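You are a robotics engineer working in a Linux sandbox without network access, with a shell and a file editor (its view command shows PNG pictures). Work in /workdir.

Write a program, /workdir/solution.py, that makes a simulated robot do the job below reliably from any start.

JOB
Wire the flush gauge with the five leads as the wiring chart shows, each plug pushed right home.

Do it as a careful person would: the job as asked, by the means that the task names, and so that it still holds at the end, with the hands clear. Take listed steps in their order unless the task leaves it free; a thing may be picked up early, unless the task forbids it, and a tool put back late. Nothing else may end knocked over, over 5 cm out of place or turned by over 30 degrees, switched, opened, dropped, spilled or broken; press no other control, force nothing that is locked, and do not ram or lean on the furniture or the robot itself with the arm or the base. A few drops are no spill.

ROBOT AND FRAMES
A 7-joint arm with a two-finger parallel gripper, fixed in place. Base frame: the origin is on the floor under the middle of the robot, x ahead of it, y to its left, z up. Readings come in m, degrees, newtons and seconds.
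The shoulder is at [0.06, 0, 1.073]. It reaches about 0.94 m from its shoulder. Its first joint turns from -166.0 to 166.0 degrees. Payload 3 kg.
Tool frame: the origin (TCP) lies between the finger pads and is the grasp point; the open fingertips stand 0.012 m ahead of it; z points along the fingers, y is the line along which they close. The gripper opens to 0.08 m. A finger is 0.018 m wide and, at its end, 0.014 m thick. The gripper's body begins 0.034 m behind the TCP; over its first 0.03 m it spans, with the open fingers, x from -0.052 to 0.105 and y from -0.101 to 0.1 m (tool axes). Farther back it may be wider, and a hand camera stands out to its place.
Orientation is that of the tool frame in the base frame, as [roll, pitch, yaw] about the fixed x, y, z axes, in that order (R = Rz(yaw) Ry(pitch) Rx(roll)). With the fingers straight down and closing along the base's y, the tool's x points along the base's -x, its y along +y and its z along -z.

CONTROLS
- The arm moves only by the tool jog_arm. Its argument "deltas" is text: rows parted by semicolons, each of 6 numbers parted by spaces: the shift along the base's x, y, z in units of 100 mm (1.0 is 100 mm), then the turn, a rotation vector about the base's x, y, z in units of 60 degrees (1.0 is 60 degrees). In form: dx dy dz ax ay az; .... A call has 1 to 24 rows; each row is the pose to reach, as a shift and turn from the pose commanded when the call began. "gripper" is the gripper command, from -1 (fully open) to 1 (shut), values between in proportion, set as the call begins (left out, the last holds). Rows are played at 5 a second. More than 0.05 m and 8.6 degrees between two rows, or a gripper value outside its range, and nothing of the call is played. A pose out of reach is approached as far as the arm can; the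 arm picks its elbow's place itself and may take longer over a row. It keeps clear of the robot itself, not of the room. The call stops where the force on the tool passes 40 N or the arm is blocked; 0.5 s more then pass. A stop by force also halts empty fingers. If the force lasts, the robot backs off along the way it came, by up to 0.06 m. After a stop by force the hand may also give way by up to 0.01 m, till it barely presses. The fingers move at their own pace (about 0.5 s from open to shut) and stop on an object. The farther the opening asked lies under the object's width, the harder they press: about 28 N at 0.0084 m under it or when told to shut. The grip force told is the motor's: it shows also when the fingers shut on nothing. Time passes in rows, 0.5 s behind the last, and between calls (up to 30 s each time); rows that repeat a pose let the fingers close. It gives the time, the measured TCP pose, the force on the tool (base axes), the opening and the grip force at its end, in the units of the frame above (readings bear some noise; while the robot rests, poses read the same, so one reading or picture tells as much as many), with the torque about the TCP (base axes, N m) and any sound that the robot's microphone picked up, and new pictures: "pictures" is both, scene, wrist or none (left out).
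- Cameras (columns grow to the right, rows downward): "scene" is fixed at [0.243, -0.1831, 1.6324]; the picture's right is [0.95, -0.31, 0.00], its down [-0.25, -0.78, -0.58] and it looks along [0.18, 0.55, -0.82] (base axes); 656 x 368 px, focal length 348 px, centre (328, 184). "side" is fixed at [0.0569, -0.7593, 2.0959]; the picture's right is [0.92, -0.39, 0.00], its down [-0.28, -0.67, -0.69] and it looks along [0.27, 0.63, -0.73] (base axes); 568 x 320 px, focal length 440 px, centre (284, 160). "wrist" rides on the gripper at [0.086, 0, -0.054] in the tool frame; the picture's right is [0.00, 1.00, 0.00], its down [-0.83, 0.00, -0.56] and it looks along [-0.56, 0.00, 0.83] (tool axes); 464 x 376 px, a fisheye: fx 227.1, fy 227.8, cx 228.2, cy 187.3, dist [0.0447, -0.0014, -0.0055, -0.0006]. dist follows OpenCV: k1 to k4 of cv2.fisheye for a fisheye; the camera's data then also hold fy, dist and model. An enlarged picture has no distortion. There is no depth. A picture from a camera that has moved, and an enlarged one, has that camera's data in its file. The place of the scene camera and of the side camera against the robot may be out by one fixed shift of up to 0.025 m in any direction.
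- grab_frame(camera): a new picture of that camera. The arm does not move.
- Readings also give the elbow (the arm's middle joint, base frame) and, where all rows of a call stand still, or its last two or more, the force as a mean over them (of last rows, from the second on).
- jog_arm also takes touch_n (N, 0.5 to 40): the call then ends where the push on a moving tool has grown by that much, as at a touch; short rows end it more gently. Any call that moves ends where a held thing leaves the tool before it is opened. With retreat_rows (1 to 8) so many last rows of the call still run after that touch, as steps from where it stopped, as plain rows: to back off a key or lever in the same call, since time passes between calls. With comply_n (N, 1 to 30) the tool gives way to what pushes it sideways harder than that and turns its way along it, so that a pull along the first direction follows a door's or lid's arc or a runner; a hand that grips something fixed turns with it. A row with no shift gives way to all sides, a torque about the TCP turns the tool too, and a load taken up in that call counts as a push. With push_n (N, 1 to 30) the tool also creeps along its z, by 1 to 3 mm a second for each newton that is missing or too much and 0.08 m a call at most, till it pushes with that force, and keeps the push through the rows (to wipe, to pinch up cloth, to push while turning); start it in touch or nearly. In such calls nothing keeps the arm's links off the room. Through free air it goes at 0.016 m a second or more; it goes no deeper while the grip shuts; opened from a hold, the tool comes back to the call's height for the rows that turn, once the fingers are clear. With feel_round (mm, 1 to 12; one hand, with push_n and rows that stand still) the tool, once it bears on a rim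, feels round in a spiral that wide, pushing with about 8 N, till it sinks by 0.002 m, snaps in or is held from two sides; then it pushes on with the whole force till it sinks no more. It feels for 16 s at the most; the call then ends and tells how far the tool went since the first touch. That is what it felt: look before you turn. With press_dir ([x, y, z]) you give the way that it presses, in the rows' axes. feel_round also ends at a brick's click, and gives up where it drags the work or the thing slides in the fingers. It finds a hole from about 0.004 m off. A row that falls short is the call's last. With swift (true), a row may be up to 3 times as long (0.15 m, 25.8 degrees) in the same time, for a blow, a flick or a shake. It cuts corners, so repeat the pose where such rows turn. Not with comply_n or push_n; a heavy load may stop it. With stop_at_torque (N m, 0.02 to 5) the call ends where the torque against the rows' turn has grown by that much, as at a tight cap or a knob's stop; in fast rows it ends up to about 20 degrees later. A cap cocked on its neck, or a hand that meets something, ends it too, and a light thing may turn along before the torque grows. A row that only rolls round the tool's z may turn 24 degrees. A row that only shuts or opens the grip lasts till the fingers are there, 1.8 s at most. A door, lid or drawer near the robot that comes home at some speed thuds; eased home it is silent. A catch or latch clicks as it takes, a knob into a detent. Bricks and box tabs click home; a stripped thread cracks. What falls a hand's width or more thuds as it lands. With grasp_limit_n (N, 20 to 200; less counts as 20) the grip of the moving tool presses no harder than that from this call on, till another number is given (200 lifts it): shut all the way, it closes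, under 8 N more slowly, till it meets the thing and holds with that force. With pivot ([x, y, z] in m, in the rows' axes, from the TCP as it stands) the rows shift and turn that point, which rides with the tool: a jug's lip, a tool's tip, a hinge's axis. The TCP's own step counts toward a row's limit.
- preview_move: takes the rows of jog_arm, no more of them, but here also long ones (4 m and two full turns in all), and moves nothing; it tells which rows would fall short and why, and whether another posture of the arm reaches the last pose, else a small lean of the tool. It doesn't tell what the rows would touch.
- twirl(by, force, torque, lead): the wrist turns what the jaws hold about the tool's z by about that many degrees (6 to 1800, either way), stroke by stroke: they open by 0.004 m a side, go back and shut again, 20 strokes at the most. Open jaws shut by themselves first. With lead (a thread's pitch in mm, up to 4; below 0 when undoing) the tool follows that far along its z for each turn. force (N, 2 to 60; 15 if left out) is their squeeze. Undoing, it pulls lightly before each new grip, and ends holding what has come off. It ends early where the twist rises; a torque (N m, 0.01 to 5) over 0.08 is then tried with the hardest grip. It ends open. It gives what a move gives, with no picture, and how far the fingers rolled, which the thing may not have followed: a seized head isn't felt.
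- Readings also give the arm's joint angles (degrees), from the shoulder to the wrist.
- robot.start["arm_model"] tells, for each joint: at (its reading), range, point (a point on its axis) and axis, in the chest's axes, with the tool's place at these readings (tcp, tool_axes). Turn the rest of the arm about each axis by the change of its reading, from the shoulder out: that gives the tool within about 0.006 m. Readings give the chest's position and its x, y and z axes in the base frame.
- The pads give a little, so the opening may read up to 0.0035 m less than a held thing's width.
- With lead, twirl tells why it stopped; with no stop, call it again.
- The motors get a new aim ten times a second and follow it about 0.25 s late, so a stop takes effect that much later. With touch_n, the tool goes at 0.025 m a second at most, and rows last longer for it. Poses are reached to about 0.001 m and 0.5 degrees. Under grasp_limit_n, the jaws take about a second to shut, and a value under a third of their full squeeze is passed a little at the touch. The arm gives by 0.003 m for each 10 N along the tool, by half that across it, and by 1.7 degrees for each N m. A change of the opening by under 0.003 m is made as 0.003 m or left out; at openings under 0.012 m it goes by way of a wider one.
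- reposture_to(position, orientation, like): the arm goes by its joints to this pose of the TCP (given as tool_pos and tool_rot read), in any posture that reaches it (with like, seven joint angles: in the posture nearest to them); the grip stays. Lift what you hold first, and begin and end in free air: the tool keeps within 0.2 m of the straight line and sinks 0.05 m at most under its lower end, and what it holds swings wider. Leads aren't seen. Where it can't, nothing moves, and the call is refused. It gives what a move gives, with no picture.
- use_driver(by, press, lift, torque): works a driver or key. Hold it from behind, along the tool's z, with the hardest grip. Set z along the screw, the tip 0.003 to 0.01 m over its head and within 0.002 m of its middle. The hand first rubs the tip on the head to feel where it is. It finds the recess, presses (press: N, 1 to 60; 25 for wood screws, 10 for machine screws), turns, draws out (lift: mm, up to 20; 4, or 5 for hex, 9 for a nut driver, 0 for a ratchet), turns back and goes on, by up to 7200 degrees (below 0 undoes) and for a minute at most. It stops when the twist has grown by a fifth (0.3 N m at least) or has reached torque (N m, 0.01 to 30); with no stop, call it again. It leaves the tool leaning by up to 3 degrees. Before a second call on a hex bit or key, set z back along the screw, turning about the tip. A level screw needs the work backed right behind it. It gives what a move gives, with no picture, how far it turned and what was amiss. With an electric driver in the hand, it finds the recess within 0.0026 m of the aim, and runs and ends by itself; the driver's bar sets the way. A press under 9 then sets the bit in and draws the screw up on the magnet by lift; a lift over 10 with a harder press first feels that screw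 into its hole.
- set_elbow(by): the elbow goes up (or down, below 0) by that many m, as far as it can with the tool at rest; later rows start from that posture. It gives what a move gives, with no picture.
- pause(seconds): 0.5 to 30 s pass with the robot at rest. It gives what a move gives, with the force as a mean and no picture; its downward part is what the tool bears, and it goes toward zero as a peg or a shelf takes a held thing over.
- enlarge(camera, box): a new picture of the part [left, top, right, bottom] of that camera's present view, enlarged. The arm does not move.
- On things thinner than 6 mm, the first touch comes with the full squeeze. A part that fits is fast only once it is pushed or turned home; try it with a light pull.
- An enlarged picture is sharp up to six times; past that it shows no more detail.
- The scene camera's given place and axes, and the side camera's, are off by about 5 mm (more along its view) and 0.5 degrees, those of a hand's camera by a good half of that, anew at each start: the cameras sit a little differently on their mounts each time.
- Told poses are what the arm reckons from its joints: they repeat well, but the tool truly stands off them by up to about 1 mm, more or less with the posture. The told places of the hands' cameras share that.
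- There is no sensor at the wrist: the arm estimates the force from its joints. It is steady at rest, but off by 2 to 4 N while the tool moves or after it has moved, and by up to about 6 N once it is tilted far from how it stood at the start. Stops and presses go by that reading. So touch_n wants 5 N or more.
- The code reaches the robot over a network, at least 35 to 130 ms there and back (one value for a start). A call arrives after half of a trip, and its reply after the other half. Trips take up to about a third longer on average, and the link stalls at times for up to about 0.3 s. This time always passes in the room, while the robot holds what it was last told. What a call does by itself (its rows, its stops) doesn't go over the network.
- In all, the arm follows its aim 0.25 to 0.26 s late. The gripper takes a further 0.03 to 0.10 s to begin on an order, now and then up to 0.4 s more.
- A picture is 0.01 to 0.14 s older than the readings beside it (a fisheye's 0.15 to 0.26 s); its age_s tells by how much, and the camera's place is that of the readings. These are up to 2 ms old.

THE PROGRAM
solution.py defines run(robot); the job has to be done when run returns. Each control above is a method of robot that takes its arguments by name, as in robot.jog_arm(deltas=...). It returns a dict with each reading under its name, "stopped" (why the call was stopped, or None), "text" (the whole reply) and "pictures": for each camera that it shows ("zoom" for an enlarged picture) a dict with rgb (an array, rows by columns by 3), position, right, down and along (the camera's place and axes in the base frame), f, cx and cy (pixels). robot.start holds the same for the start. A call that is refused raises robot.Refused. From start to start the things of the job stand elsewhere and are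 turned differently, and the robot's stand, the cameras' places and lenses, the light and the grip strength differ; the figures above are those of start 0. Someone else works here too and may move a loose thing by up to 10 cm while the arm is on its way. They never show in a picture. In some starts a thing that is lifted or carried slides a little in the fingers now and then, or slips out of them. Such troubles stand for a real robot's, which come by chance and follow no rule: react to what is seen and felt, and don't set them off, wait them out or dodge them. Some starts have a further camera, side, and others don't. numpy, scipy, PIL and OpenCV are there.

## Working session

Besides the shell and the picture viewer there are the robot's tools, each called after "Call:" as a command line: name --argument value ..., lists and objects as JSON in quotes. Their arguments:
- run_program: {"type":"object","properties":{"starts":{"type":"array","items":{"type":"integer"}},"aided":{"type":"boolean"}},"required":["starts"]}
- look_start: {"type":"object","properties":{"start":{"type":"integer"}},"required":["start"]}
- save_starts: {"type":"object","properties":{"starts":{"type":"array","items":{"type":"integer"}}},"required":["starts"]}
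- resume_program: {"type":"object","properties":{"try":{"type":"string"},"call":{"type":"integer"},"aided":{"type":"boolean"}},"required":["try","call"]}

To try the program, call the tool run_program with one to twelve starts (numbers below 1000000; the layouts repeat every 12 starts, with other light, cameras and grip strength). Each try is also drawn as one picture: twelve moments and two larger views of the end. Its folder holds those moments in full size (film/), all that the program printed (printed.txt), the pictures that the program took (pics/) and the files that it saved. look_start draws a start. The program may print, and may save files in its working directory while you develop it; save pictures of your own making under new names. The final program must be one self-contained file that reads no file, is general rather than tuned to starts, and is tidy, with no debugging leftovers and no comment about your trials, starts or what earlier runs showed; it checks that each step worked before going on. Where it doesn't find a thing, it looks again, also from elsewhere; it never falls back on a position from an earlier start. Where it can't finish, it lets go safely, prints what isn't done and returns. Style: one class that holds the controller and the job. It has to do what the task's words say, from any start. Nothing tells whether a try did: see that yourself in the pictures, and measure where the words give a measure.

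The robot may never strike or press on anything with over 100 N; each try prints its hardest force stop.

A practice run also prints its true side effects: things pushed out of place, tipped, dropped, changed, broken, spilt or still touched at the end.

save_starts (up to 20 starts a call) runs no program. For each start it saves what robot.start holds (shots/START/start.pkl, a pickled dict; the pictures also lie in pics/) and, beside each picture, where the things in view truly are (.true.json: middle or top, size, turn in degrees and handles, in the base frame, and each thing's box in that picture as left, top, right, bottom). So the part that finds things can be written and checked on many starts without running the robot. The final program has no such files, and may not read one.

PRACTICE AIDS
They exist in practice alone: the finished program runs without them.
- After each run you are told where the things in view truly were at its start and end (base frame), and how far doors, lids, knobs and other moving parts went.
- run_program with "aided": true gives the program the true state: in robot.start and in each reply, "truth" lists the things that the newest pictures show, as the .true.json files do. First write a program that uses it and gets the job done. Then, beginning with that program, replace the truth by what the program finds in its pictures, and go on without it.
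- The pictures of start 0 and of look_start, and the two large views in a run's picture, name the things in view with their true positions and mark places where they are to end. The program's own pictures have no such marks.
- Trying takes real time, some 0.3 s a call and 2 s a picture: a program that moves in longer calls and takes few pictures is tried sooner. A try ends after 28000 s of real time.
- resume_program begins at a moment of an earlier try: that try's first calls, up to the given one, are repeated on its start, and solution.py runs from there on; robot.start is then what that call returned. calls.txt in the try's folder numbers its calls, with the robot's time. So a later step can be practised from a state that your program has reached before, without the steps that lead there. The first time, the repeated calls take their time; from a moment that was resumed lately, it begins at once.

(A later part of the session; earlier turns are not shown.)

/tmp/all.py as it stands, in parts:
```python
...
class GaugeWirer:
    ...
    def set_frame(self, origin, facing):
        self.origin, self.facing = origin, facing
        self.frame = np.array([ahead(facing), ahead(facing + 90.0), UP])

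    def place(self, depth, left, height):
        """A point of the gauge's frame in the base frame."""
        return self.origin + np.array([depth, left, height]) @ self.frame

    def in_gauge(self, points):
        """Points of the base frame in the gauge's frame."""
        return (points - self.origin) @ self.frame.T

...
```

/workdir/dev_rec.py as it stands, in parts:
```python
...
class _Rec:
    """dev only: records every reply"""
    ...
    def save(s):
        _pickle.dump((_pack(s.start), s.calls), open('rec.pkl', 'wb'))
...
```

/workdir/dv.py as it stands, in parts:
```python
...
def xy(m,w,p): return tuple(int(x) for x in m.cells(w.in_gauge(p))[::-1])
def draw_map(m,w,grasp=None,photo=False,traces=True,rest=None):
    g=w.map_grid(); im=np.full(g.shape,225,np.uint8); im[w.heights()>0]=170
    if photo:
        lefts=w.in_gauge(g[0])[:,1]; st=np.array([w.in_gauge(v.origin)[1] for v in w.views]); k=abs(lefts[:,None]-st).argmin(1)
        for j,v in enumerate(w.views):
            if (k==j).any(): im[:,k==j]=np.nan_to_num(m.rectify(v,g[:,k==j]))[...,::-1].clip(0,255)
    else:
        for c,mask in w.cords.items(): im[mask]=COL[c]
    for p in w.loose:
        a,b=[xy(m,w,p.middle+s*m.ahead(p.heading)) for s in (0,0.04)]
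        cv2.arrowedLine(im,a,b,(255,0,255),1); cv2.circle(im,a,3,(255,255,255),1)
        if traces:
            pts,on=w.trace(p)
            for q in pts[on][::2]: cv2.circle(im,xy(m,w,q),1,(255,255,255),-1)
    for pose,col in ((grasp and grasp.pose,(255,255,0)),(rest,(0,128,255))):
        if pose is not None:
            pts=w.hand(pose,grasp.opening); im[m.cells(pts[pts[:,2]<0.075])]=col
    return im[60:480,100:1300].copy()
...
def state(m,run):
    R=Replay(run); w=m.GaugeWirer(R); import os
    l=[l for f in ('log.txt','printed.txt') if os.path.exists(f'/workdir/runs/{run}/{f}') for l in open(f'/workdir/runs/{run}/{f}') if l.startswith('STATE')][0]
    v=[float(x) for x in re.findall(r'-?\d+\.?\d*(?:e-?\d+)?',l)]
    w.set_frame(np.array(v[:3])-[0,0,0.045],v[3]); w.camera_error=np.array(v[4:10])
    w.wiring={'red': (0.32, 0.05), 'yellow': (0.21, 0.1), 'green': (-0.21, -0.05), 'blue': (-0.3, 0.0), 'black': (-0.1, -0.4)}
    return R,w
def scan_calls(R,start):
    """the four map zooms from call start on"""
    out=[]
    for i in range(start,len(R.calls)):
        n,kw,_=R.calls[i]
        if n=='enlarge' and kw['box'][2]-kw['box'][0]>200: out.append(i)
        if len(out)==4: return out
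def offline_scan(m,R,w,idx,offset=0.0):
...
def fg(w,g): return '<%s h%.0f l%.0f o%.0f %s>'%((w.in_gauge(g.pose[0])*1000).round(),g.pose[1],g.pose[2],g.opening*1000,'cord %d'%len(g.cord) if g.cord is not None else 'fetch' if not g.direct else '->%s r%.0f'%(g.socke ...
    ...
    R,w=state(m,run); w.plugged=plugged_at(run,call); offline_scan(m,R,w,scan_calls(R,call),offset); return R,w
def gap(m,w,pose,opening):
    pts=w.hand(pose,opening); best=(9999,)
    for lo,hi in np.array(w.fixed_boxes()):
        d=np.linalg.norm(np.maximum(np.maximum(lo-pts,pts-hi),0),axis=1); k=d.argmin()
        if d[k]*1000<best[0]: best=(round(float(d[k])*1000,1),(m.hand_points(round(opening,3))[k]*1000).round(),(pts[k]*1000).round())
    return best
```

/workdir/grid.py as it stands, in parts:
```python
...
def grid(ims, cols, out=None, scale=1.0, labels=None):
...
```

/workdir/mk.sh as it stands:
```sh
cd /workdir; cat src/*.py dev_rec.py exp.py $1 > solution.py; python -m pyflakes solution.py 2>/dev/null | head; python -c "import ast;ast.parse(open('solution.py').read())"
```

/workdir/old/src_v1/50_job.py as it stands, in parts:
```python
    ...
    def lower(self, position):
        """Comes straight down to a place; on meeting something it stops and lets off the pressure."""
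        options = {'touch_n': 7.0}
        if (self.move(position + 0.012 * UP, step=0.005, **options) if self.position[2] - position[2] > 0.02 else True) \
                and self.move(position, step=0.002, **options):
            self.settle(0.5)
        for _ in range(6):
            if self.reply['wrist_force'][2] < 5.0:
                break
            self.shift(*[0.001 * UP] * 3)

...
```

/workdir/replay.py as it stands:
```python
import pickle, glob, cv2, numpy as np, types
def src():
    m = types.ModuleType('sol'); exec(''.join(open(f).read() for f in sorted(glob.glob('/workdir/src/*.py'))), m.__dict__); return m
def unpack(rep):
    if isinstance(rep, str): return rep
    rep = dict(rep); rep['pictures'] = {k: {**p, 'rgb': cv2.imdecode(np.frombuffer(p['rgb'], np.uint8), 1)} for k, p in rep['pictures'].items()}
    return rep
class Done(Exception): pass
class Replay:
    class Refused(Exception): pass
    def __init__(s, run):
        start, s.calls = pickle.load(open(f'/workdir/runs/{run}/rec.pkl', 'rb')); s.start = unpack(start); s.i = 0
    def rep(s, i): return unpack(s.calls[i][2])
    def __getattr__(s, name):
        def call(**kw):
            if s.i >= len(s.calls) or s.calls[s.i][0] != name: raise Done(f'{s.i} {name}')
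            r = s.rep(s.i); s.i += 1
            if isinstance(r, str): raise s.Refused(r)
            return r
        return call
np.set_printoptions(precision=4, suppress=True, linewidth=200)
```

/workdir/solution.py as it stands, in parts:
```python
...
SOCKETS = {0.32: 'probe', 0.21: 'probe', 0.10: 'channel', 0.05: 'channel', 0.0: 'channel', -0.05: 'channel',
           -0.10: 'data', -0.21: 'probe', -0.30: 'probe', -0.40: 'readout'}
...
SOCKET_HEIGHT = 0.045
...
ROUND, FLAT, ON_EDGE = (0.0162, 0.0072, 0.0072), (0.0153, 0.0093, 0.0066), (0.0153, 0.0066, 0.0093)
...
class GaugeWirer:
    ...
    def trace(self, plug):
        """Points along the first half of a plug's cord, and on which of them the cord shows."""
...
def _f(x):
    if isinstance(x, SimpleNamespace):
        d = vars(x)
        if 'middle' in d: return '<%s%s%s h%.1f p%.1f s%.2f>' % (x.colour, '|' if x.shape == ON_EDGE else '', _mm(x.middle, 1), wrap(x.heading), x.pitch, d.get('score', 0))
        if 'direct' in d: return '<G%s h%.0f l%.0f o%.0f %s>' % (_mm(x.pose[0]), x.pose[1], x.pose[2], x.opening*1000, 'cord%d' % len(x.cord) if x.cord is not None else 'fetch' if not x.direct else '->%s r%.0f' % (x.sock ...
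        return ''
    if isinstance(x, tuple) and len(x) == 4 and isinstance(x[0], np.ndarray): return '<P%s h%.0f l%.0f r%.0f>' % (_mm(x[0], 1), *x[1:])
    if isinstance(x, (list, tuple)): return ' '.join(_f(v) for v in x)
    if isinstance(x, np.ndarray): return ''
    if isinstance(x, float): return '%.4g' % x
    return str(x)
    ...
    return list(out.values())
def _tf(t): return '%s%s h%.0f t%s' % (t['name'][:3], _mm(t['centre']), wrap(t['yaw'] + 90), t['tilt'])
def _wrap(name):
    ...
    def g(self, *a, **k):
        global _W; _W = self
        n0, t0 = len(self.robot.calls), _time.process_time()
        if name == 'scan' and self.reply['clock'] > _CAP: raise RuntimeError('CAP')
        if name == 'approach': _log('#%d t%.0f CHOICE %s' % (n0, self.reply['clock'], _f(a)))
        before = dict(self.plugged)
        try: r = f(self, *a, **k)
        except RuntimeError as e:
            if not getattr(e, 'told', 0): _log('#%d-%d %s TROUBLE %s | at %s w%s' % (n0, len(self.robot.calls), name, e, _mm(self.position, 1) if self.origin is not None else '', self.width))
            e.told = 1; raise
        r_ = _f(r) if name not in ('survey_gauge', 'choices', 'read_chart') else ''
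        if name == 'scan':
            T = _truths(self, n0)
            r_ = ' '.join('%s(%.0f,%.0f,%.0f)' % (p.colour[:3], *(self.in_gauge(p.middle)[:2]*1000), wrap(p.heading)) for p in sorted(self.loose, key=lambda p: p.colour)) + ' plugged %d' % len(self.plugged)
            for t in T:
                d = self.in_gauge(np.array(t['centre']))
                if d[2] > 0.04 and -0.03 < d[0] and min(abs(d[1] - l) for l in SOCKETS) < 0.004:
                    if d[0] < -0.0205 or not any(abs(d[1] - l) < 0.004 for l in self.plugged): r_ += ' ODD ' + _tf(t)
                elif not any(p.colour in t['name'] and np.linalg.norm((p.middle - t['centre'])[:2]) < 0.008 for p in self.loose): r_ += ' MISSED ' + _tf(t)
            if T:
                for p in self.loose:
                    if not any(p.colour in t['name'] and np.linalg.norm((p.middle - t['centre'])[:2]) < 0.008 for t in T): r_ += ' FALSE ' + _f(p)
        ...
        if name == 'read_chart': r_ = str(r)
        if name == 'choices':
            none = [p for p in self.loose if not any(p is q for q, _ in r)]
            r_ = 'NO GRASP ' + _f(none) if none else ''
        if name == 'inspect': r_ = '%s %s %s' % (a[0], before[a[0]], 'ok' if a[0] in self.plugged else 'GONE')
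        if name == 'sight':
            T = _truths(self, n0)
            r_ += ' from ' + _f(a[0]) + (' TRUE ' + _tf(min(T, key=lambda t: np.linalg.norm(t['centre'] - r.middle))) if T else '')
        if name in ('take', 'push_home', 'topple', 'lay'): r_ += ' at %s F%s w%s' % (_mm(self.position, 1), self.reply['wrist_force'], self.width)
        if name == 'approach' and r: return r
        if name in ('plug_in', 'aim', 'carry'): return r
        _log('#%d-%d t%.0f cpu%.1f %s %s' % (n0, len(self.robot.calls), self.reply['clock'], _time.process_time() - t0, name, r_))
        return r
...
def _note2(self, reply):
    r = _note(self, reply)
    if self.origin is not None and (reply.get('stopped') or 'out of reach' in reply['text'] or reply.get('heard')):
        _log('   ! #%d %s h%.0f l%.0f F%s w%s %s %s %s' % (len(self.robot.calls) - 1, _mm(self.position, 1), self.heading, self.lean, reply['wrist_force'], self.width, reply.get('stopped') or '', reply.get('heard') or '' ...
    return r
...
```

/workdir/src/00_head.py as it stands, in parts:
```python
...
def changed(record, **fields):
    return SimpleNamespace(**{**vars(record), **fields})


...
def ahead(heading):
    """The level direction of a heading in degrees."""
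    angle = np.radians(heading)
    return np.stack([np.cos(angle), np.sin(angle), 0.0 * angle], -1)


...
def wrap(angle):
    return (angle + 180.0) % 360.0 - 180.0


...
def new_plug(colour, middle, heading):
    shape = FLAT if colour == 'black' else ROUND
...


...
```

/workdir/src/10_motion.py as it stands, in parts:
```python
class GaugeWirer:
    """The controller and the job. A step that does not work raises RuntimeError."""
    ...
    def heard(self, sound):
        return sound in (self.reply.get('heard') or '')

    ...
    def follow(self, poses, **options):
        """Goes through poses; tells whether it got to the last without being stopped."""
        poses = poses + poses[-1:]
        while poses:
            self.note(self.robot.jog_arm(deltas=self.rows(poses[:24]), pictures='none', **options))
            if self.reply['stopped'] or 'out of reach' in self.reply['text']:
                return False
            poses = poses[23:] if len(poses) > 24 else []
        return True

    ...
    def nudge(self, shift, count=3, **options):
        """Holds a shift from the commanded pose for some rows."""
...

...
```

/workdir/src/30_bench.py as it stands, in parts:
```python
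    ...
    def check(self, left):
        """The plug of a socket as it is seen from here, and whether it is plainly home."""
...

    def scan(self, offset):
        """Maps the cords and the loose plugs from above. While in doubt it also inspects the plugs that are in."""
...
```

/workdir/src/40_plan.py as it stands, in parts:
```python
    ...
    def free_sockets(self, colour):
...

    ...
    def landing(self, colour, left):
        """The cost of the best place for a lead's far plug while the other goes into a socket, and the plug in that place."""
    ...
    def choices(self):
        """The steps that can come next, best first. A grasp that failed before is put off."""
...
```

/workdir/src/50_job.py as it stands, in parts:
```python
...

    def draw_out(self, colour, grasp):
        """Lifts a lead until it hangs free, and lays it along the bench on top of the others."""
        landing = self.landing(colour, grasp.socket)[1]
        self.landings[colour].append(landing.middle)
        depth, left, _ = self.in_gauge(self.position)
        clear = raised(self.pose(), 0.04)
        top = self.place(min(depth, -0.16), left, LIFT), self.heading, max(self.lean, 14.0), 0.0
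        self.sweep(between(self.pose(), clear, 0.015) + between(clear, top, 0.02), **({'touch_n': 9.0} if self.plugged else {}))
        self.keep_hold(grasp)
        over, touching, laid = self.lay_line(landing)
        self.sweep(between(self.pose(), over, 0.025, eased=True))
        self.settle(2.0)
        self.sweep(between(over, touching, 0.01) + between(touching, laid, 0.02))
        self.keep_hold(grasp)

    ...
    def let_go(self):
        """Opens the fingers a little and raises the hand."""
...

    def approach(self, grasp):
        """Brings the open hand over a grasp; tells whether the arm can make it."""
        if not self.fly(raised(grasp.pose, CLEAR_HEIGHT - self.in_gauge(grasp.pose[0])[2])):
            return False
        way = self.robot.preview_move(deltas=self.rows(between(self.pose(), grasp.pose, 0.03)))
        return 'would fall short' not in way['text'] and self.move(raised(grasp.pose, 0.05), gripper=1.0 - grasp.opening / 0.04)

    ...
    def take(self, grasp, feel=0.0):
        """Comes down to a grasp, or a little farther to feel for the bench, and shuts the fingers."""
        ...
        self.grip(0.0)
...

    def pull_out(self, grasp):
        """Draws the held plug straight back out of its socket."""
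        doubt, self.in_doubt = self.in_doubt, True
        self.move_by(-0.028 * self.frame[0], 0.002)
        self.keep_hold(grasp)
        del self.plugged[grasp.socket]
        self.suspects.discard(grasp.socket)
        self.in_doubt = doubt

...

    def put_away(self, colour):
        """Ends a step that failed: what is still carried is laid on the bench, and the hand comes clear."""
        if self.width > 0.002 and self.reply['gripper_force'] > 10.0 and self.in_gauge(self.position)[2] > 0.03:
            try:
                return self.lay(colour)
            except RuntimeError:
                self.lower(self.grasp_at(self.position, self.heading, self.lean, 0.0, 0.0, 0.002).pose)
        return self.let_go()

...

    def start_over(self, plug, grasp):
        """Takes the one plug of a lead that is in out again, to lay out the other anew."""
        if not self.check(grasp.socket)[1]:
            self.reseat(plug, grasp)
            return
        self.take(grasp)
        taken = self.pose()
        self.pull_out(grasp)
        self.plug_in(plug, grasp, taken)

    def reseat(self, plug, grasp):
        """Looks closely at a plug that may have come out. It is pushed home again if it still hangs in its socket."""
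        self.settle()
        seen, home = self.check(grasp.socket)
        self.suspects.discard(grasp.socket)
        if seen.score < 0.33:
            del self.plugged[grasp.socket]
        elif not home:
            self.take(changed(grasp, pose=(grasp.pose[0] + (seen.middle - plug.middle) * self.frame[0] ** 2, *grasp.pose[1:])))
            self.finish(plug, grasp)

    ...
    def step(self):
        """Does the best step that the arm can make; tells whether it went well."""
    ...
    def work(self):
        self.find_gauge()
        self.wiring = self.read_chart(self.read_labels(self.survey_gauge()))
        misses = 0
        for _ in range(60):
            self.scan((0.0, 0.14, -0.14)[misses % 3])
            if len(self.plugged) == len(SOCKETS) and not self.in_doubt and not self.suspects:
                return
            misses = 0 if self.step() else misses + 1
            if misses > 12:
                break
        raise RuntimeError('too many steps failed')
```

```bash
cd /workdir; python - <<'E'
p='src/50_job.py'; s=open(p).read()
s=s.replace('''        if not self.check(grasp.socket)[1]:
            self.reseat(plug, grasp)
            return
''','')
s=s.replace('''            self.take(changed(grasp, pose=(grasp.pose[0] + (seen.middle - plug.middle) * self.frame[0] ** 2, *grasp.pose[1:])))
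''','''            shift = (seen.middle - plug.middle) @ self.frame[0] * self.frame[0]
            self.take(changed(grasp, pose=(grasp.pose[0] + shift, *grasp.pose[1:])))
''')
open(p,'w').write(s)
E
cat > exp.py <<'E'

_LOG = open('log.txt', 'w', buffering=1)
_RESUME = None
_CAP = 1500
def _log(*a): print(*a, file=_LOG)
def _mm(p, n=0): return '(' + ','.join('%.*f' % (n, v) for v in _W.in_gauge(np.array(p))*1000) + ')'
def _f(x):
    if isinstance(x, SimpleNamespace):
        d = vars(x)
        if 'middle' in d: return '<%s%s%s h%.1f p%.1f s%.2f>' % (x.colour, '|' if x.shape == ON_EDGE else '', _mm(x.middle, 1), wrap(x.heading), x.pitch, d.get('score', 0))
        if 'opening' in d and 'pose' in d: return '<G%s h%.0f l%.0f o%.0f ->%s r%.0f>' % (_mm(x.pose[0]), x.pose[1], x.pose[2], x.opening*1000, x.socket, d.get('roll', 0))
        return ''
    if isinstance(x, tuple) and len(x) == 4 and isinstance(x[0], np.ndarray): return '<P%s h%.0f l%.0f r%.0f>' % (_mm(x[0], 1), *x[1:])
    if isinstance(x, (list, tuple)): return ' '.join(_f(v) for v in x)
    if isinstance(x, np.ndarray): return ''
    if isinstance(x, float): return '%.4g' % x
    return str(x)
def _truths(w, since):
    out = {}
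    for name, kw, rep in w.robot.calls[since:]:
        if isinstance(rep, dict):
            for t in rep.get('truth') or []:
                if 'plug' in t['name']: out[(t['name'], tuple(np.round(t['centre'], 2)))] = t
    return list(out.values())
def _tf(t): return '%s%s h%.0f t%s' % (t['name'][:3], _mm(t['centre']), wrap(t['yaw'] + 90), t['tilt'])
_STEPS = ('connect', 'fetch', 'start_over', 'reseat')
def _wrap(name):
    f = getattr(GaugeWirer, name)
    def g(self, *a, **k):
        global _W; _W = self
        n0, t0 = len(self.robot.calls), _time.process_time()
        if name == 'scan' and self.reply['clock'] > _CAP: raise RuntimeError('CAP')
        if name == 'scan' and self.wiring: _log('PLUGGED #%d' % n0, {l: (p.colour, p.grasp.pose[0].round(5).tolist(), *map(float, p.grasp.pose[1:]), float(p.grasp.width), float(p.grasp.opening)) for l, p in self.plugged.items()})
        if name in _STEPS: _log('#%d t%.0f CHOICE %s %s %s' % (n0, self.reply['clock'], name, a[0].colour, _f(a[1])))
        try: r = f(self, *a, **k)
        except RuntimeError as e:
            if not getattr(e, 'told', 0): _log('#%d-%d %s TROUBLE %s | at %s w%s' % (n0, len(self.robot.calls), name, e, _mm(self.position, 1) if self.origin is not None else '', self.width))
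            e.told = 1; raise
        r_ = _f(r) if name not in ('survey_gauge', 'choices', 'read_chart') else ''
        if name == 'scan':
            T = _truths(self, n0)
            r_ = ' '.join('%s(%.0f,%.0f,%.0f)' % (p.colour[:3], *(self.in_gauge(p.middle)[:2]*1000), wrap(p.heading)) for p in sorted(self.loose, key=lambda p: p.colour)) + ' plugged %d' % len(self.plugged)
            if self.suspects: r_ += ' SUSPECTS %s' % self.suspects
            for t in T:
                d = self.in_gauge(np.array(t['centre']))
                if d[2] > 0.04 and -0.03 < d[0] and min(abs(d[1] - l) for l in SOCKETS) < 0.004:
                    if d[0] < -0.0205 or not any(abs(d[1] - l) < 0.004 for l in self.plugged): r_ += ' ODD ' + _tf(t)
                elif not any(p.colour in t['name'] and np.linalg.norm((p.middle - t['centre'])[:2]) < 0.012 for p in self.loose): r_ += ' MISSED ' + _tf(t)
            if T:
                for p in self.loose:
                    if not any(p.colour in t['name'] and np.linalg.norm((p.middle - t['centre'])[:2]) < 0.012 for t in T): r_ += ' FALSE ' + _f(p)
        if name == 'survey_gauge': _log('STATE', *self.place(0, 0, SOCKET_HEIGHT), self.facing, *self.camera_error)
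        if name == 'read_chart': r_ = str(r)
        if name == 'approach':
            if r: return r
            r_ = 'FAILED ' + _f(a[0])
        if name == 'draw_out': r_ = 'landing %s' % _mm(self.landings[a[0]][-1])
        if name in ('sight', 'check'):
            T = _truths(self, n0); p = r if name == 'sight' else r[0]
            r_ += (' from ' + _f(a[0]) if name == 'sight' else '') + (' TRUE ' + _tf(min(T, key=lambda t: np.linalg.norm(t['centre'] - p.middle))) if T else '')
        if name in ('take', 'push', 'topple', 'lay'): r_ += ' at %s F%s w%s' % (_mm(self.position, 1), self.reply['wrist_force'], self.width)
        if name in ('plug_in', 'aim', 'carry', 'sweep', 'finish', 'keep_hold', *_STEPS): return r
        _log('#%d-%d t%.0f cpu%.1f %s %s' % (n0, len(self.robot.calls), self.reply['clock'], _time.process_time() - t0, name, r_))
        return r
    setattr(GaugeWirer, name, g)
for _n in ('survey_gauge', 'read_chart', 'scan', 'check', 'choices', 'approach', 'sight', 'aim', 'take', 'topple', 'lay', 'carry', 'sweep', 'draw_out', 'enter', 'push', 'pull_out', 'finish', 'plug_in', 'put_away', 'work', *_STEPS):
    if hasattr(GaugeWirer, _n): _wrap(_n)
_note = GaugeWirer.note
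def _note2(self, reply):
    r = _note(self, reply)
    if self.origin is not None and (reply.get('stopped') or 'out of reach' in reply['text'] or reply.get('heard')):
        _log('   ! #%d %s h%.0f l%.0f F%s w%s %s %s %s' % (len(self.robot.calls) - 1, _mm(self.position, 1), self.heading, self.lean, reply['wrist_force'], self.width, reply.get('stopped') or '', reply.get('heard') or '', 'OUT OF REACH' if 'out of reach' in reply['text'] else ''))
    return r
GaugeWirer.note = _note2
def _set_plugged(w, table):
    for left, (colour, position, heading, lean, roll, width, opening) in table.items():
        plug = new_plug(colour, None, w.facing)
        w.plugged[left] = changed(plug, middle=w.place(-plug.shape[0] - 0.0005, left, SOCKET_HEIGHT), grasp=SimpleNamespace(pose=(np.array(position), heading, lean, roll), width=width, opening=opening, socket=left, roll=roll))

def run(robot):
    robot = _Rec(robot)
    if _RESUME:
        robot.start = {**robot.start, **_RESUME['start']}
        def _survey(self):
            v = _RESUME['state']; self.set_frame(np.array(v[:3]) - [0, 0, 0.045], v[3]); self.camera_error = np.array(v[4:]); _set_plugged(self, _RESUME['plugged']); _log('STATE', *v)
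        GaugeWirer.find_gauge = GaugeWirer.read_labels = lambda *a: None; GaugeWirer.survey_gauge = _survey
        GaugeWirer.read_chart = lambda *a: {'red': (0.32, 0.05), 'yellow': (0.21, 0.1), 'green': (-0.21, -0.05), 'blue': (-0.3, 0.0), 'black': (-0.1, -0.4)}
    try:
        GaugeWirer(robot).run()
    finally:
        robot.save()
E
python - <<'E'
p='/workdir/dv.py'; s=open(p).read()
s=s.replace('''        if traces:
            pts,on=w.trace(p)
            for q in pts[on][::2]: cv2.circle(im,xy(m,w,q),1,(255,255,255),-1)
    for pose,col in ((grasp and grasp.pose,(255,255,0)),(rest,(0,128,255))):
''','''    if rest is not None:
        a,b=[xy(m,w,rest.middle+s*m.ahead(rest.heading)) for s in (-0.03,0.03)]; cv2.arrowedLine(im,a,b,(0,128,255),3)
    for pose,col in ((grasp and grasp.pose,(255,255,0)),):
''')
i=s.index('def fg('); j=s.index('def gap(')
s=s[:i]+'''def fg(w,g): return '<%s h%.0f l%.0f o%.0f ->%s r%.0f>'%((w.in_gauge(g.pose[0])*1000).round(),g.pose[1],g.pose[2],g.opening*1000,g.socket,getattr(g,'roll',0))
def plugged_at(run,call):
    out={}
    for l in open(f'/workdir/runs/{run}/log.txt'):
        g=re.match(r'PLUGGED #(\\d+) (.*)',l)
        if g and int(g.group(1))<=call: out=eval(g.group(2))
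    return out
def scans(run):
    return [int(g.group(1)) for l in open(f'/workdir/runs/{run}/log.txt') for g in [re.match(r'#(\\d+)-\\d+ t\\d+ cpu\\S+ scan',l)] if g]
def set_plugged(m,w,table):
    for left,(colour,position,heading,lean,roll,width,opening) in table.items():
        plug=m.new_plug(colour,None,w.facing)
        w.plugged[left]=m.changed(plug,middle=w.place(-plug.shape[0]-0.0005,left,0.045),grasp=m.SimpleNamespace(pose=(np.array(position),heading,lean,roll),width=width,opening=opening,socket=left,roll=roll))
def at_scan(m,run,call,offset=0.0):
    R,w=state(m,run); set_plugged(m,w,plugged_at(run,call)); offline_scan(m,R,w,scan_calls(R,call),offset); return R,w
'''+s[j:]
open(p,'w').write(s)
E
cat > t_plan.py <<'E'
from dv import *
import time,sys,os
m=src(); ims=[]
for a in sys.argv[1:]:
    run,_,call=a.partition(':')
    if call: R,w=at_scan(m,run,int(call))
    else:
        R,w=state(m,run); offline_scan(m,R,w,scan_calls(R,scans(run)[0] if os.path.exists(f'runs/{run}/log.txt') else 24))
    t1=time.process_time(); ch=w.choices(); print(a,len(w.loose),'cpu %.1f'%(time.process_time()-t1))
    seen=[]
    for f,p,g in ch:
        if (p.colour,f) not in seen:
            seen.append((p.colour,f)); s=''; land=None
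            if len(w.free_sockets(p.colour))==2 or f.__name__=='start_over':
                c,land=w.landing(p.colour,g.socket); s='land %s %.1f'%((w.in_gauge(land.middle)[:2]*1000).round(),c)
            if len(seen)==1: ims.append(draw_map(m,w,g,rest=land,photo=bool(call)))
            print('  ',f.__name__,p.colour,fg(w,g),s)
grid(ims[:6],2 if len(ims)>3 else 1,'v/a.png',0.7 if len(ims)>3 else 1.0)
E
python t_plan.py 023_start0 019_start1 023_start2 016_start15 019_start4 016_start17 015_start18 023_start7 015_start20 019_start9 023_start10 015_start23
```

```text
023_start0 10 cpu 2.8
   fetch green <[-105. -380.   12.] h90 l0 o19 ->-0.05 r0> land [-140. -460.] 0.0
   connect blue <[-106.  145.   16.] h85 l14 o23 ->-0.3 r0> land [-140.   20.] 0.0
   connect black <[-128. -314.   17.] h-105 l0 o28 ->-0.1 r0> land [-150. -520.] 0.4
   connect yellow <[-233.  330.   16.] h90 l14 o23 ->0.21 r0> land [-210. -160.] 0.3
   connect red <[-289.  251.   16.] h90 l14 o23 ->0.05 r0> land [-170. -230.] 1.6
019_start1 10 cpu 1.8
   fetch black <[ -58. -164.   12.] h90 l0 o19 ->-0.1 r0> land [-210. -510.] 0.3
   connect blue <[-136.  147.   16.] h95 l14 o23 ->0.0 r0> land [-190. -410.] 0.0
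   connect green <[-194.  318.   16.] h95 l14 o23 ->-0.05 r0> land [-200. -450.] 0.0
   connect yellow <[-299.  365.   16.] h95 l14 o23 ->0.21 r0> land [-230. -140.] 0.3
   connect red <[-249.  296.   16.] h85 l14 o23 ->0.05 r0> land [-140. -370.] 1.1
023_start2 10 cpu 2.6
   fetch blue <[-43. 164.  12.] h90 l0 o19 ->0.0 r0> land [-170. -410.] 0.1
   fetch black <[-98.  85.  14.] h120 l-18 o26 ->-0.4 r0> land [-190.  -60.] 0.2
   connect green <[-179.  212.   16.] h100 l14 o23 ->-0.05 r0> land [-150. -460.] 0.0
   connect yellow <[-246.  233.   16.] h90 l14 o23 ->0.21 r0> land [-210. -200.] 0.1
   connect red <[-285.  434.   17.] h90 l28 o23 ->0.32 r12> land [-190.  -70.] 0.4
016_start15 10 cpu 1.4
   fetch black <[ -65. -276.   12.] h105 l0 o21 ->-0.4 r0> land [-240.  -10.] 0.2
   connect blue <[-116. -327.   16.] h-95 l14 o23 ->0.0 r0> land [-230. -400.] 0.1
   connect green <[-166. -410.   16.] h-85 l14 o23 ->-0.05 r0> land [-200. -460.] 0.0
   connect yellow <[-230.  326.   16.] h95 l14 o23 ->0.21 r0> land [-230. -150.] 0.1
   connect red <[-297.  248.   17.] h90 l28 o23 ->0.32 r0> land [-270.  -20.] 0.3
019_start4 10 cpu 0.8
   connect black <[-112. -228.   16.] h-95 l14 o28 ->-0.1 r0> land [-130. -510.] 0.2
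   connect yellow <[-155.  425.   16.] h100 l21 o23 ->0.21 r0> land [-270.  -10.] 0.5
   connect blue <[-158. -299.   16.] h-90 l21 o23 ->0.0 r0> land [-130. -410.] 0.0
   connect red <[-263.  405.   16.] h100 l14 o23 ->0.32 r0> land [-270.   -0.] 0.3
   connect green <[-216. -432.   14.] h-95 l0 o23 ->-0.21 r0> land [-270.   80.] 0.2
016_start17 10 cpu 2.5
   fetch blue <[ -55. -260.   12.] h90 l0 o18 ->0.0 r0> land [-190. -280.] 0.2
   connect green <[-162. -434.   16.] h-100 l14 o23 ->-0.05 r0> land [-140. -460.] 0.0
   connect black <[-135.  329.   16.] h90 l14 o28 ->-0.1 r0> land [-130. -520.] 0.3
   connect yellow <[-209. -139.   16.] h-90 l14 o23 ->0.21 r0> land [-180. -130.] 0.2
   connect red <[-267.  233.   17.] h90 l28 o23 ->0.32 r12> land [-270.  -10.] 0.4
015_start18 9 cpu 2.1
   fetch black <[-88. 167.  12.] h90 l0 o22 ->-0.4 r0> land [-130.  -30.] 0.1
   connect blue <[ -32. -264.   15.] h-90 l7 o23 ->-0.3 r0> land [-130.   40.] 0.1
   connect green <[-180.  249.   16.] h90 l14 o23 ->-0.05 r0> land [-210. -460.] 0.0
   connect yellow <[-289.  272.   16.] h120 l14 o23 ->0.21 r0> land [-140. -190.] 0.1
   connect red <[-295. -139.   17.] h-105 l28 o23 ->0.32 r0> land [-130.  -30.] 0.2
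023_start7 10 cpu 1.1
   connect black <[-81. 265.  16.] h95 l14 o28 ->-0.1 r0> land [-190. -510.] 0.3
   connect blue <[-116.  164.   16.] h95 l14 o23 ->0.0 r0> land [-150. -410.] 0.0
   connect yellow <[-197.  359.   16.] h100 l14 o23 ->0.21 r0> land [-160. -110.] 0.2
   connect red <[-301.  341.   16.] h90 l14 o23 ->0.05 r0> land [-270.  240.] 0.3
   connect green <[-171.  260.   17.] h80 l0 o23 ->-0.05 r0> land [-210. -460.] 0.1Traceback (most recent call last):
  File "/workdir/t_plan.py", line 8, in <module>
    R,w=state(m,run); offline_scan(m,R,w,scan_calls(R,scans(run)[0] if os.path.exists(f'runs/{run}/log.txt') else 24))
                      ~~~~~~~~~~~~^^^^^^^^^^^^^^^^^^^^^^^^^^^^^^^^^^^^^^^^^^^^^^^^^^^^^^^^^^^^^^^^^^^^^^^^^^^^^^^^^^^^
  File "/workdir/dv.py", line 39, in offline_scan
    it=iter(idx); w.views=[]
TypeError: 'NoneType' object is not iterable
```

```bash
cd /workdir; python t_plan.py 023_start10 019_start9 015_start23 023_start0 023_start2 019_start1
```

```text
023_start10 10 cpu 1.5
   fetch black <[ -30. -164.   12.] h90 l0 o20 ->-0.4 r0> land [-210.   -0.] 0.0
   connect green <[-117. -437.   16.] h-95 l14 o23 ->-0.05 r0> land [-150. -460.] 0.0
   connect yellow <[-183.  441.   17.] h90 l28 o23 ->0.21 r0> land [-210. -110.] 0.3
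   connect blue <[-125. -289.   18.] h-90 l7 o23 ->-0.3 r0> land [-210.  110.] 0.0
   connect red <[-296.  349.   16.] h90 l21 o23 ->0.32 r12> land [-270.  -50.] 0.3
019_start9 10 cpu 1.9
   fetch black <[ -58. -318.   14.] h-45 l18 o32 ->-0.1 r0> land [-190. -510.] 0.3
   connect blue <[-154. -352.   15.] h-90 l7 o23 ->0.0 r0> land [-170. -410.] 0.0
   connect green <[-145.  315.   17.] h100 l0 o23 ->-0.05 r0> land [-200. -460.] 0.1
   connect yellow <[-163.  402.   16.] h85 l14 o23 ->0.21 r0> land [-210.  -20.] 0.6
   connect red <[-264.  254.   16.] h90 l14 o23 ->0.05 r0> land [-270.  240.] 0.3
015_start23 9 cpu 1.4
   connect black <[-123. -410.   16.] h-95 l14 o28 ->-0.1 r0> land [-190. -510.] 0.2
   connect green <[-142.  333.   16.] h85 l14 o23 ->-0.05 r0> land [-260. -440.] 0.0
   connect blue <[-186.  243.   17.] h120 l0 o23 ->0.0 r0> land [-240. -400.] 0.0
   connect yellow <[-230. -109.   16.] h250 l14 o23 ->0.21 r0> land [-150. -130.] 0.3
   connect red <[-187.  374.   16.] h85 l14 o23 ->0.05 r0> land [-190. -360.] 0.9
023_start0 10 cpu 2.6
   fetch green <[-105. -380.   12.] h90 l0 o19 ->-0.05 r0> land [-140. -460.] 0.0
   connect blue <[-106.  145.   16.] h85 l14 o23 ->-0.3 r0> land [-140.   20.] 0.0
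   connect black <[-128. -314.   17.] h-105 l0 o28 ->-0.1 r0> land [-150. -520.] 0.4
   connect yellow <[-233.  330.   16.] h90 l14 o23 ->0.21 r0> land [-210. -160.] 0.3
   connect red <[-289.  251.   16.] h90 l14 o23 ->0.05 r0> land [-170. -230.] 1.6
023_start2 10 cpu 2.3
   fetch blue <[-43. 164.  12.] h90 l0 o19 ->0.0 r0> land [-170. -410.] 0.1
   fetch black <[-98.  85.  14.] h120 l-18 o26 ->-0.4 r0> land [-190.  -60.] 0.2
   connect green <[-179.  212.   16.] h100 l14 o23 ->-0.05 r0> land [-150. -460.] 0.0
   connect yellow <[-246.  233.   16.] h90 l14 o23 ->0.21 r0> land [-210. -200.] 0.1
   connect red <[-285.  434.   17.] h90 l28 o23 ->0.32 r12> land [-190.  -70.] 0.4
019_start1 10 cpu 1.5
   fetch black <[ -58. -164.   12.] h90 l0 o19 ->-0.1 r0> land [-210. -510.] 0.3
   connect blue <[-136.  147.   16.] h95 l14 o23 ->0.0 r0> land [-190. -410.] 0.0
   connect green <[-194.  318.   16.] h95 l14 o23 ->-0.05 r0> land [-200. -450.] 0.0
   connect yellow <[-299.  365.   16.] h95 l14 o23 ->0.21 r0> land [-230. -140.] 0.3
   connect red <[-249.  296.   16.] h85 l14 o23 ->0.05 r0> land [-140. -370.] 1.1
```

View /workdir/v/a.png

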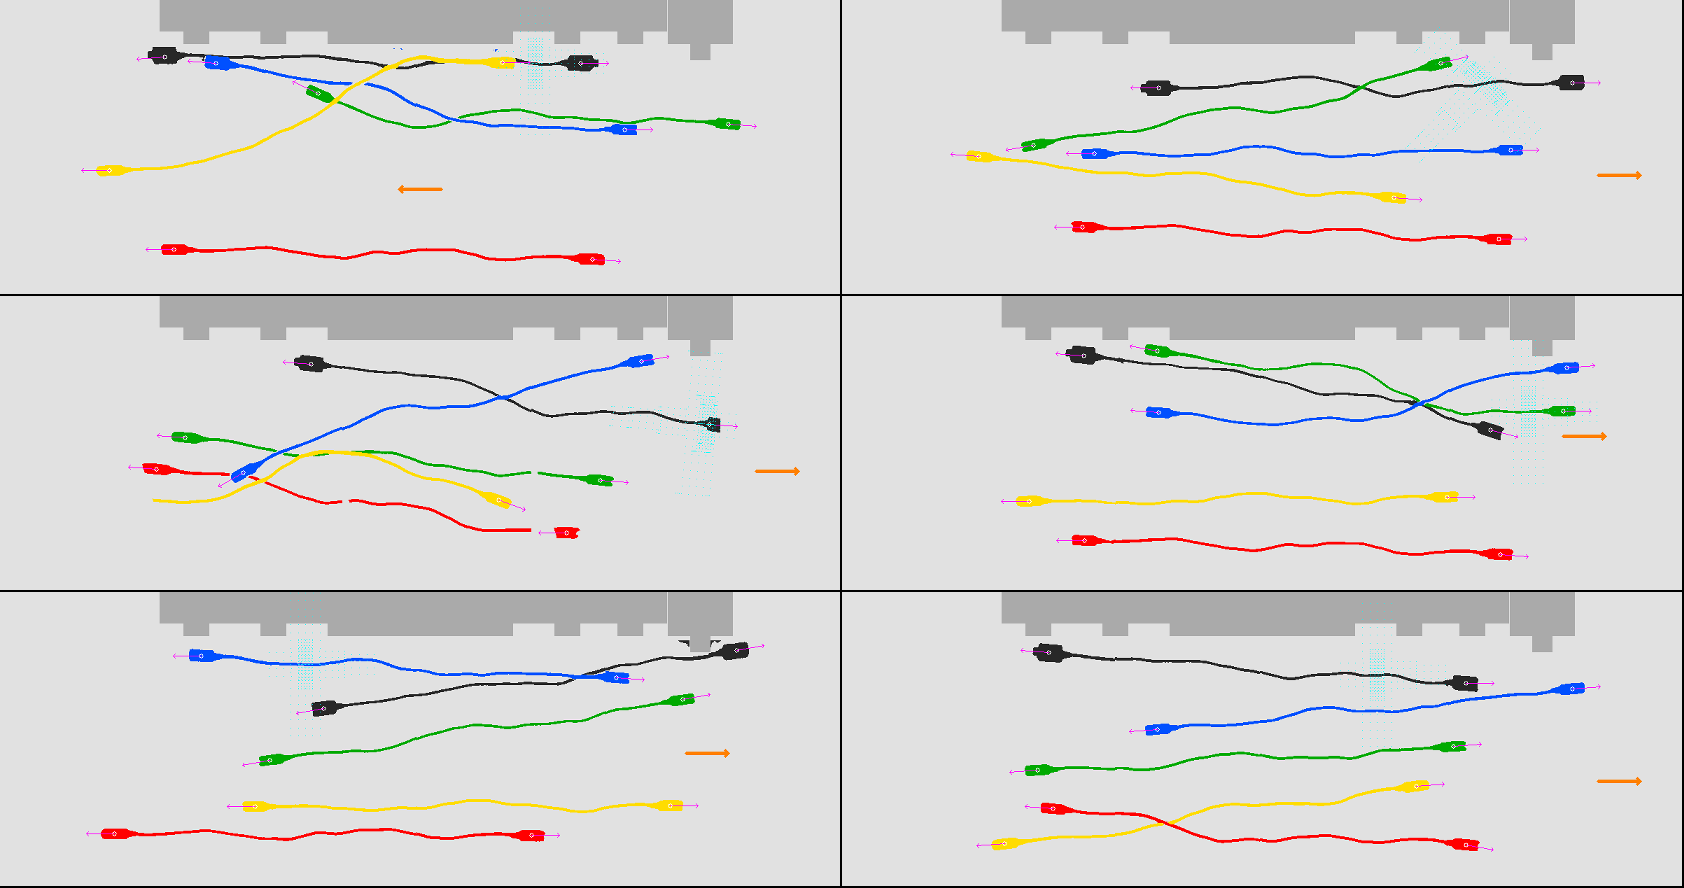

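```bash
cd /workdir; cat > exp2.py <<'E'

_settle = GaugeWirer.settle
def _settle2(self, seconds=1.2):
    _settle(self, seconds)
    if seconds == 2.0 and len(self.plugged) < 3:
        n = len(self.robot.calls); self.robot.grab_frame(camera='scene')
        _log('   HANG hand', _mm(self.position), 'h%.0f' % self.heading, [_tf(t) for t in _truths(self, n) if t['centre'][2] > 0.76])
GaugeWirer.settle = _settle2
_work = GaugeWirer.work
def _work2(self):
    _work(self)
    _log('DONE')
    for left in (0.1, -0.1):
        g = self.plugged[left].grasp
        self.approach(g); self.take(g); p0 = self.position; s = ''
        for k in range(30):
            self.nudge(-0.0004 * self.frame[0], 2)
            s += ' %.1f:%.1f' % ((p0 - self.position)[0] * 1000, self.reply['wrist_force'][0])
            if self.heard('pop'): break
        _log('PULL', left, s)
        self.let_go()
    for _ in range(5):
        self.scan(0.0)
        if len(self.plugged) == 10 and not self.suspects and not self.in_doubt: break
        self.step()
    self.in_doubt = True; self.scan(0.14)
GaugeWirer.work = _work2
E
sh mk.sh exp2.py
```

```text
(no output)
```

Call:
run_program --starts '[0,7,10,2]' --aided true

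```text
start 0: the program ran to its end; ended at 1507 s after 777 calls; force stops 0; side effects: none; picture: runs/024_start0/film.png
truly, at the start (base frame, m): red lead middle [0.256, 0.347, 0.743]; red plug middle [0.265, 0.643, 0.747], turned -2.0 degrees; red plug middle [0.246, 0.052, 0.747], turned 178.0 degrees; yellow lead middle [0.323, 0.425, 0.743]; yellow plug middle [0.321, 0.721, 0.747], turned 1.0 degrees; yellow plug middle [0.327, 0.13, 0.747], turned -180.0 degrees; green lead middle [0.491, 0.25, 0.743]; green plug middle [0.536, 0.54, 0.747], turned -9.0 degrees; green plug middle [0.451, -0.038, 0.747], turned -179.0 degrees; blue lead middle [0.459, 0.246, 0.743]; blue plug middle [0.448, 0.538, 0.747], turned -3.0 degrees; blue plug middle [0.512, -0.042, 0.747], turned -176.0 degrees; black lead middle [0.489, 0.352, 0.743]; black plug middle [0.53, 0.645, 0.746], turned -7.0 degrees; black plug middle [0.423, 0.066, 0.746], turned 162.0 degrees
truly, at the end (base frame, m): red lead middle [0.418, 0.581, 0.757]; red plug middle [0.536, 0.71, 0.785], turned 90.0 degrees; red plug middle [0.537, 0.44, 0.785], turned 90.0 degrees; yellow lead middle [0.404, 0.439, 0.76]; yellow plug middle [0.536, 0.6, 0.785], turned 94.0 degrees; yellow plug middle [0.408, 0.213, 0.748], turned 145.0 degrees; green lead middle [0.391, 0.268, 0.758]; green plug middle [0.537, 0.18, 0.785], turned -90.0 degrees; green plug middle [0.537, 0.34, 0.785], turned -90.0 degrees; blue lead middle [0.399, 0.234, 0.757]; blue plug middle [0.537, 0.09, 0.785], turned -90.0 degrees; blue plug middle [0.537, 0.39, 0.785], turned -90.0 degrees; black lead middle [0.396, 0.144, 0.751]; black plug middle [0.536, -0.01, 0.785], turned -90.0 degrees; black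 plug middle [0.526, 0.296, 0.749], turned -97.0 degrees; wiring chart middle [0.861, 0.437, 0.946], turned -86.0 degrees
Trying again: what was held was stopped on its way
Trying again: what was held was stopped on its way
Trying again: the yellow plug is no longer where it was
Stopped: CAP
Not done: the yellow lead has 1 of its 2 plugs in.
Not done: the black lead has 1 of its 2 plugs in.

start 7: the program ran to its end; ended at 1286 s after 663 calls; force stops 0; side effects: none; picture: runs/024_start7/film.png
truly, at the start (base frame, m): red lead middle [0.26, 0.288, 0.743]; red plug middle [0.253, 0.584, 0.747], turned 1.0 degrees; red plug middle [0.267, -0.008, 0.747], turned -179.0 degrees; yellow lead middle [0.399, 0.308, 0.743]; yellow plug middle [0.357, 0.601, 0.747], turned 8.0 degrees; yellow plug middle [0.443, 0.016, 0.747], turned -172.0 degrees; green lead middle [0.341, 0.219, 0.743]; green plug middle [0.385, 0.511, 0.748], turned -9.0 degrees; green plug middle [0.303, -0.075, 0.747], turned 173.0 degrees; blue lead middle [0.46, 0.111, 0.743]; blue plug middle [0.438, 0.406, 0.747], turned 4.0 degrees; blue plug middle [0.483, -0.184, 0.747], turned -176.0 degrees; black lead middle [0.499, 0.21, 0.743]; black plug middle [0.474, 0.504, 0.746], turned 5.0 degrees; black plug middle [0.523, -0.085, 0.746], turned -175.0 degrees
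truly, at the end (base frame, m): red lead middle [0.399, 0.417, 0.755]; red plug middle [0.537, 0.56, 0.785], turned -90.0 degrees; red plug middle [0.535, 0.291, 0.784], turned -92.0 degrees; yellow lead middle [0.337, 0.423, 0.75]; yellow plug middle [0.537, 0.45, 0.785], turned -90.0 degrees; yellow plug middle [0.428, 0.369, 0.748], turned -81.0 degrees; green lead middle [0.388, 0.081, 0.755]; green plug middle [0.536, 0.031, 0.786], turned -91.0 degrees; green plug middle [0.533, 0.189, 0.785], turned -88.0 degrees; blue lead middle [0.451, 0.231, 0.763]; blue plug middle [0.403, 0.181, 0.748], turned 157.0 degrees; blue plug middle [0.466, 0.275, 0.754], turned 34.0 degrees; black lead middle [0.406, 0.041, 0.751]; black plug middle [0.45, 0.315, 0.748], turned -24.0 degrees; black plug middle [0.536, -0.159, 0.785], turned -91.0 degrees
Trying again: the green plug did not go home
Trying again: the yellow plug did not go home
Not done: the yellow lead has 1 of its 2 plugs in.
Not done: the green lead has 1 of its 2 plugs in.
Not done: the blue lead has 0 of its 2 plugs in.
Not done: the black lead has 1 of its 2 plugs in.

start 10: the program ran to its end; ended at 1524 s after 713 calls; force stops 2, the hardest at 40 N; side effects: none; picture: runs/024_start10/film.png
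truly, at the start (base frame, m): red lead middle [0.252, 0.394, 0.743]; red plug middle [0.258, 0.69, 0.747], turned -1.0 degrees; red plug middle [0.246, 0.099, 0.747], turned 179.0 degrees; yellow lead middle [0.452, 0.502, 0.748]; yellow plug middle [0.371, 0.781, 0.747], turned -177.0 degrees; yellow plug middle [0.525, 0.225, 0.747], turned -2.0 degrees; green lead middle [0.448, 0.197, 0.743]; green plug middle [0.48, 0.484, 0.747], turned -23.0 degrees; green plug middle [0.439, -0.098, 0.747], turned 175.0 degrees; blue lead middle [0.47, 0.34, 0.743]; blue plug middle [0.524, 0.629, 0.747], turned -6.0 degrees; blue plug middle [0.43, 0.049, 0.747], turned 178.0 degrees; black lead middle [0.532, 0.409, 0.743]; black plug middle [0.537, 0.704, 0.746], turned 1.0 degrees; black plug middle [0.525, 0.113, 0.746], turned 179.0 degrees
truly, at the end (base frame, m): red lead middle [0.397, 0.541, 0.756]; red plug middle [0.536, 0.66, 0.785], turned -90.0 degrees; red plug middle [0.537, 0.391, 0.785], turned -91.0 degrees; yellow lead middle [0.393, 0.522, 0.754]; yellow plug middle [0.536, 0.55, 0.785], turned -91.0 degrees; yellow plug middle [0.537, 0.44, 0.785], turned -90.0 degrees; green lead middle [0.389, 0.197, 0.755]; green plug middle [0.537, 0.29, 0.785], turned -90.0 degrees; green plug middle [0.536, 0.13, 0.785], turned -90.0 degrees; blue lead middle [0.398, 0.188, 0.757]; blue plug middle [0.537, 0.34, 0.785], turned -92.0 degrees; blue plug middle [0.537, 0.04, 0.785], turned -90.0 degrees; black lead middle [0.384, 0.036, 0.747]; black plug middle [0.387, -0.068, 0.753], turned 30.0 degrees; black plug middle [0.313, 0.26, 0.75], turned 46.0 degrees
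Trying again: the black plug is no longer where it was
Trying again: the black plug did not go home
Trying again: the black plug is no longer where it was
Trying again: the fingers do not hold what they should
Stopped: CAP
Not done: the black lead has 0 of its 2 plugs in.

start 2: the program ran to its end; ended at 1570 s after 763 calls; force stops 0; side effects: none; picture: runs/024_start2/film.png
truly, at the start (base frame, m): red lead middle [0.318, 0.478, 0.743]; red plug middle [0.319, 0.774, 0.747], turned 0.0 degrees; red plug middle [0.317, 0.182, 0.747], turned 180.0 degrees; yellow lead middle [0.358, 0.279, 0.743]; yellow plug middle [0.358, 0.575, 0.747], turned 0.0 degrees; yellow plug middle [0.36, -0.017, 0.747], turned -180.0 degrees; green lead middle [0.467, 0.26, 0.743]; green plug middle [0.425, 0.552, 0.747], turned 8.0 degrees; green plug middle [0.511, -0.033, 0.747], turned -172.0 degrees; blue lead middle [0.558, 0.356, 0.743]; blue plug middle [0.574, 0.651, 0.747], turned -3.0 degrees; blue plug middle [0.543, 0.06, 0.748], turned 177.0 degrees; black lead middle [0.541, 0.183, 0.743]; black plug middle [0.499, 0.476, 0.746], turned 8.0 degrees; black plug middle [0.581, -0.109, 0.746], turned -172.0 degrees
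truly, at the end (base frame, m): red lead middle [0.447, 0.517, 0.755]; red plug middle [0.586, 0.661, 0.784], turned -91.0 degrees; red plug middle [0.586, 0.39, 0.786], turned -91.0 degrees; yellow lead middle [0.432, 0.498, 0.748]; yellow plug middle [0.586, 0.55, 0.785], turned -90.0 degrees; yellow plug middle [0.574, 0.416, 0.748], turned -85.0 degrees; green lead middle [0.478, 0.147, 0.757]; green plug middle [0.587, 0.29, 0.785], turned -90.0 degrees; green plug middle [0.587, 0.13, 0.785], turned -90.0 degrees; blue lead middle [0.457, 0.194, 0.754]; blue plug middle [0.586, 0.34, 0.785], turned -89.0 degrees; blue plug middle [0.587, 0.04, 0.785], turned -90.0 degrees; black lead middle [0.503, 0.053, 0.753]; black plug middle [0.586, -0.06, 0.786], turned 90.0 degrees; black plug middle [0.567, 0.243, 0.748], turned 79.0 degrees; wiring chart middle [0.917, 0.388, 0.946], turned -91.0 degrees
Trying again: the black plug cannot be taken as it lies
Trying again: the black plug cannot be taken as it lies
Trying again: the black plug did not go home
Trying again: the black plug did not go home
Stopped: CAP
```

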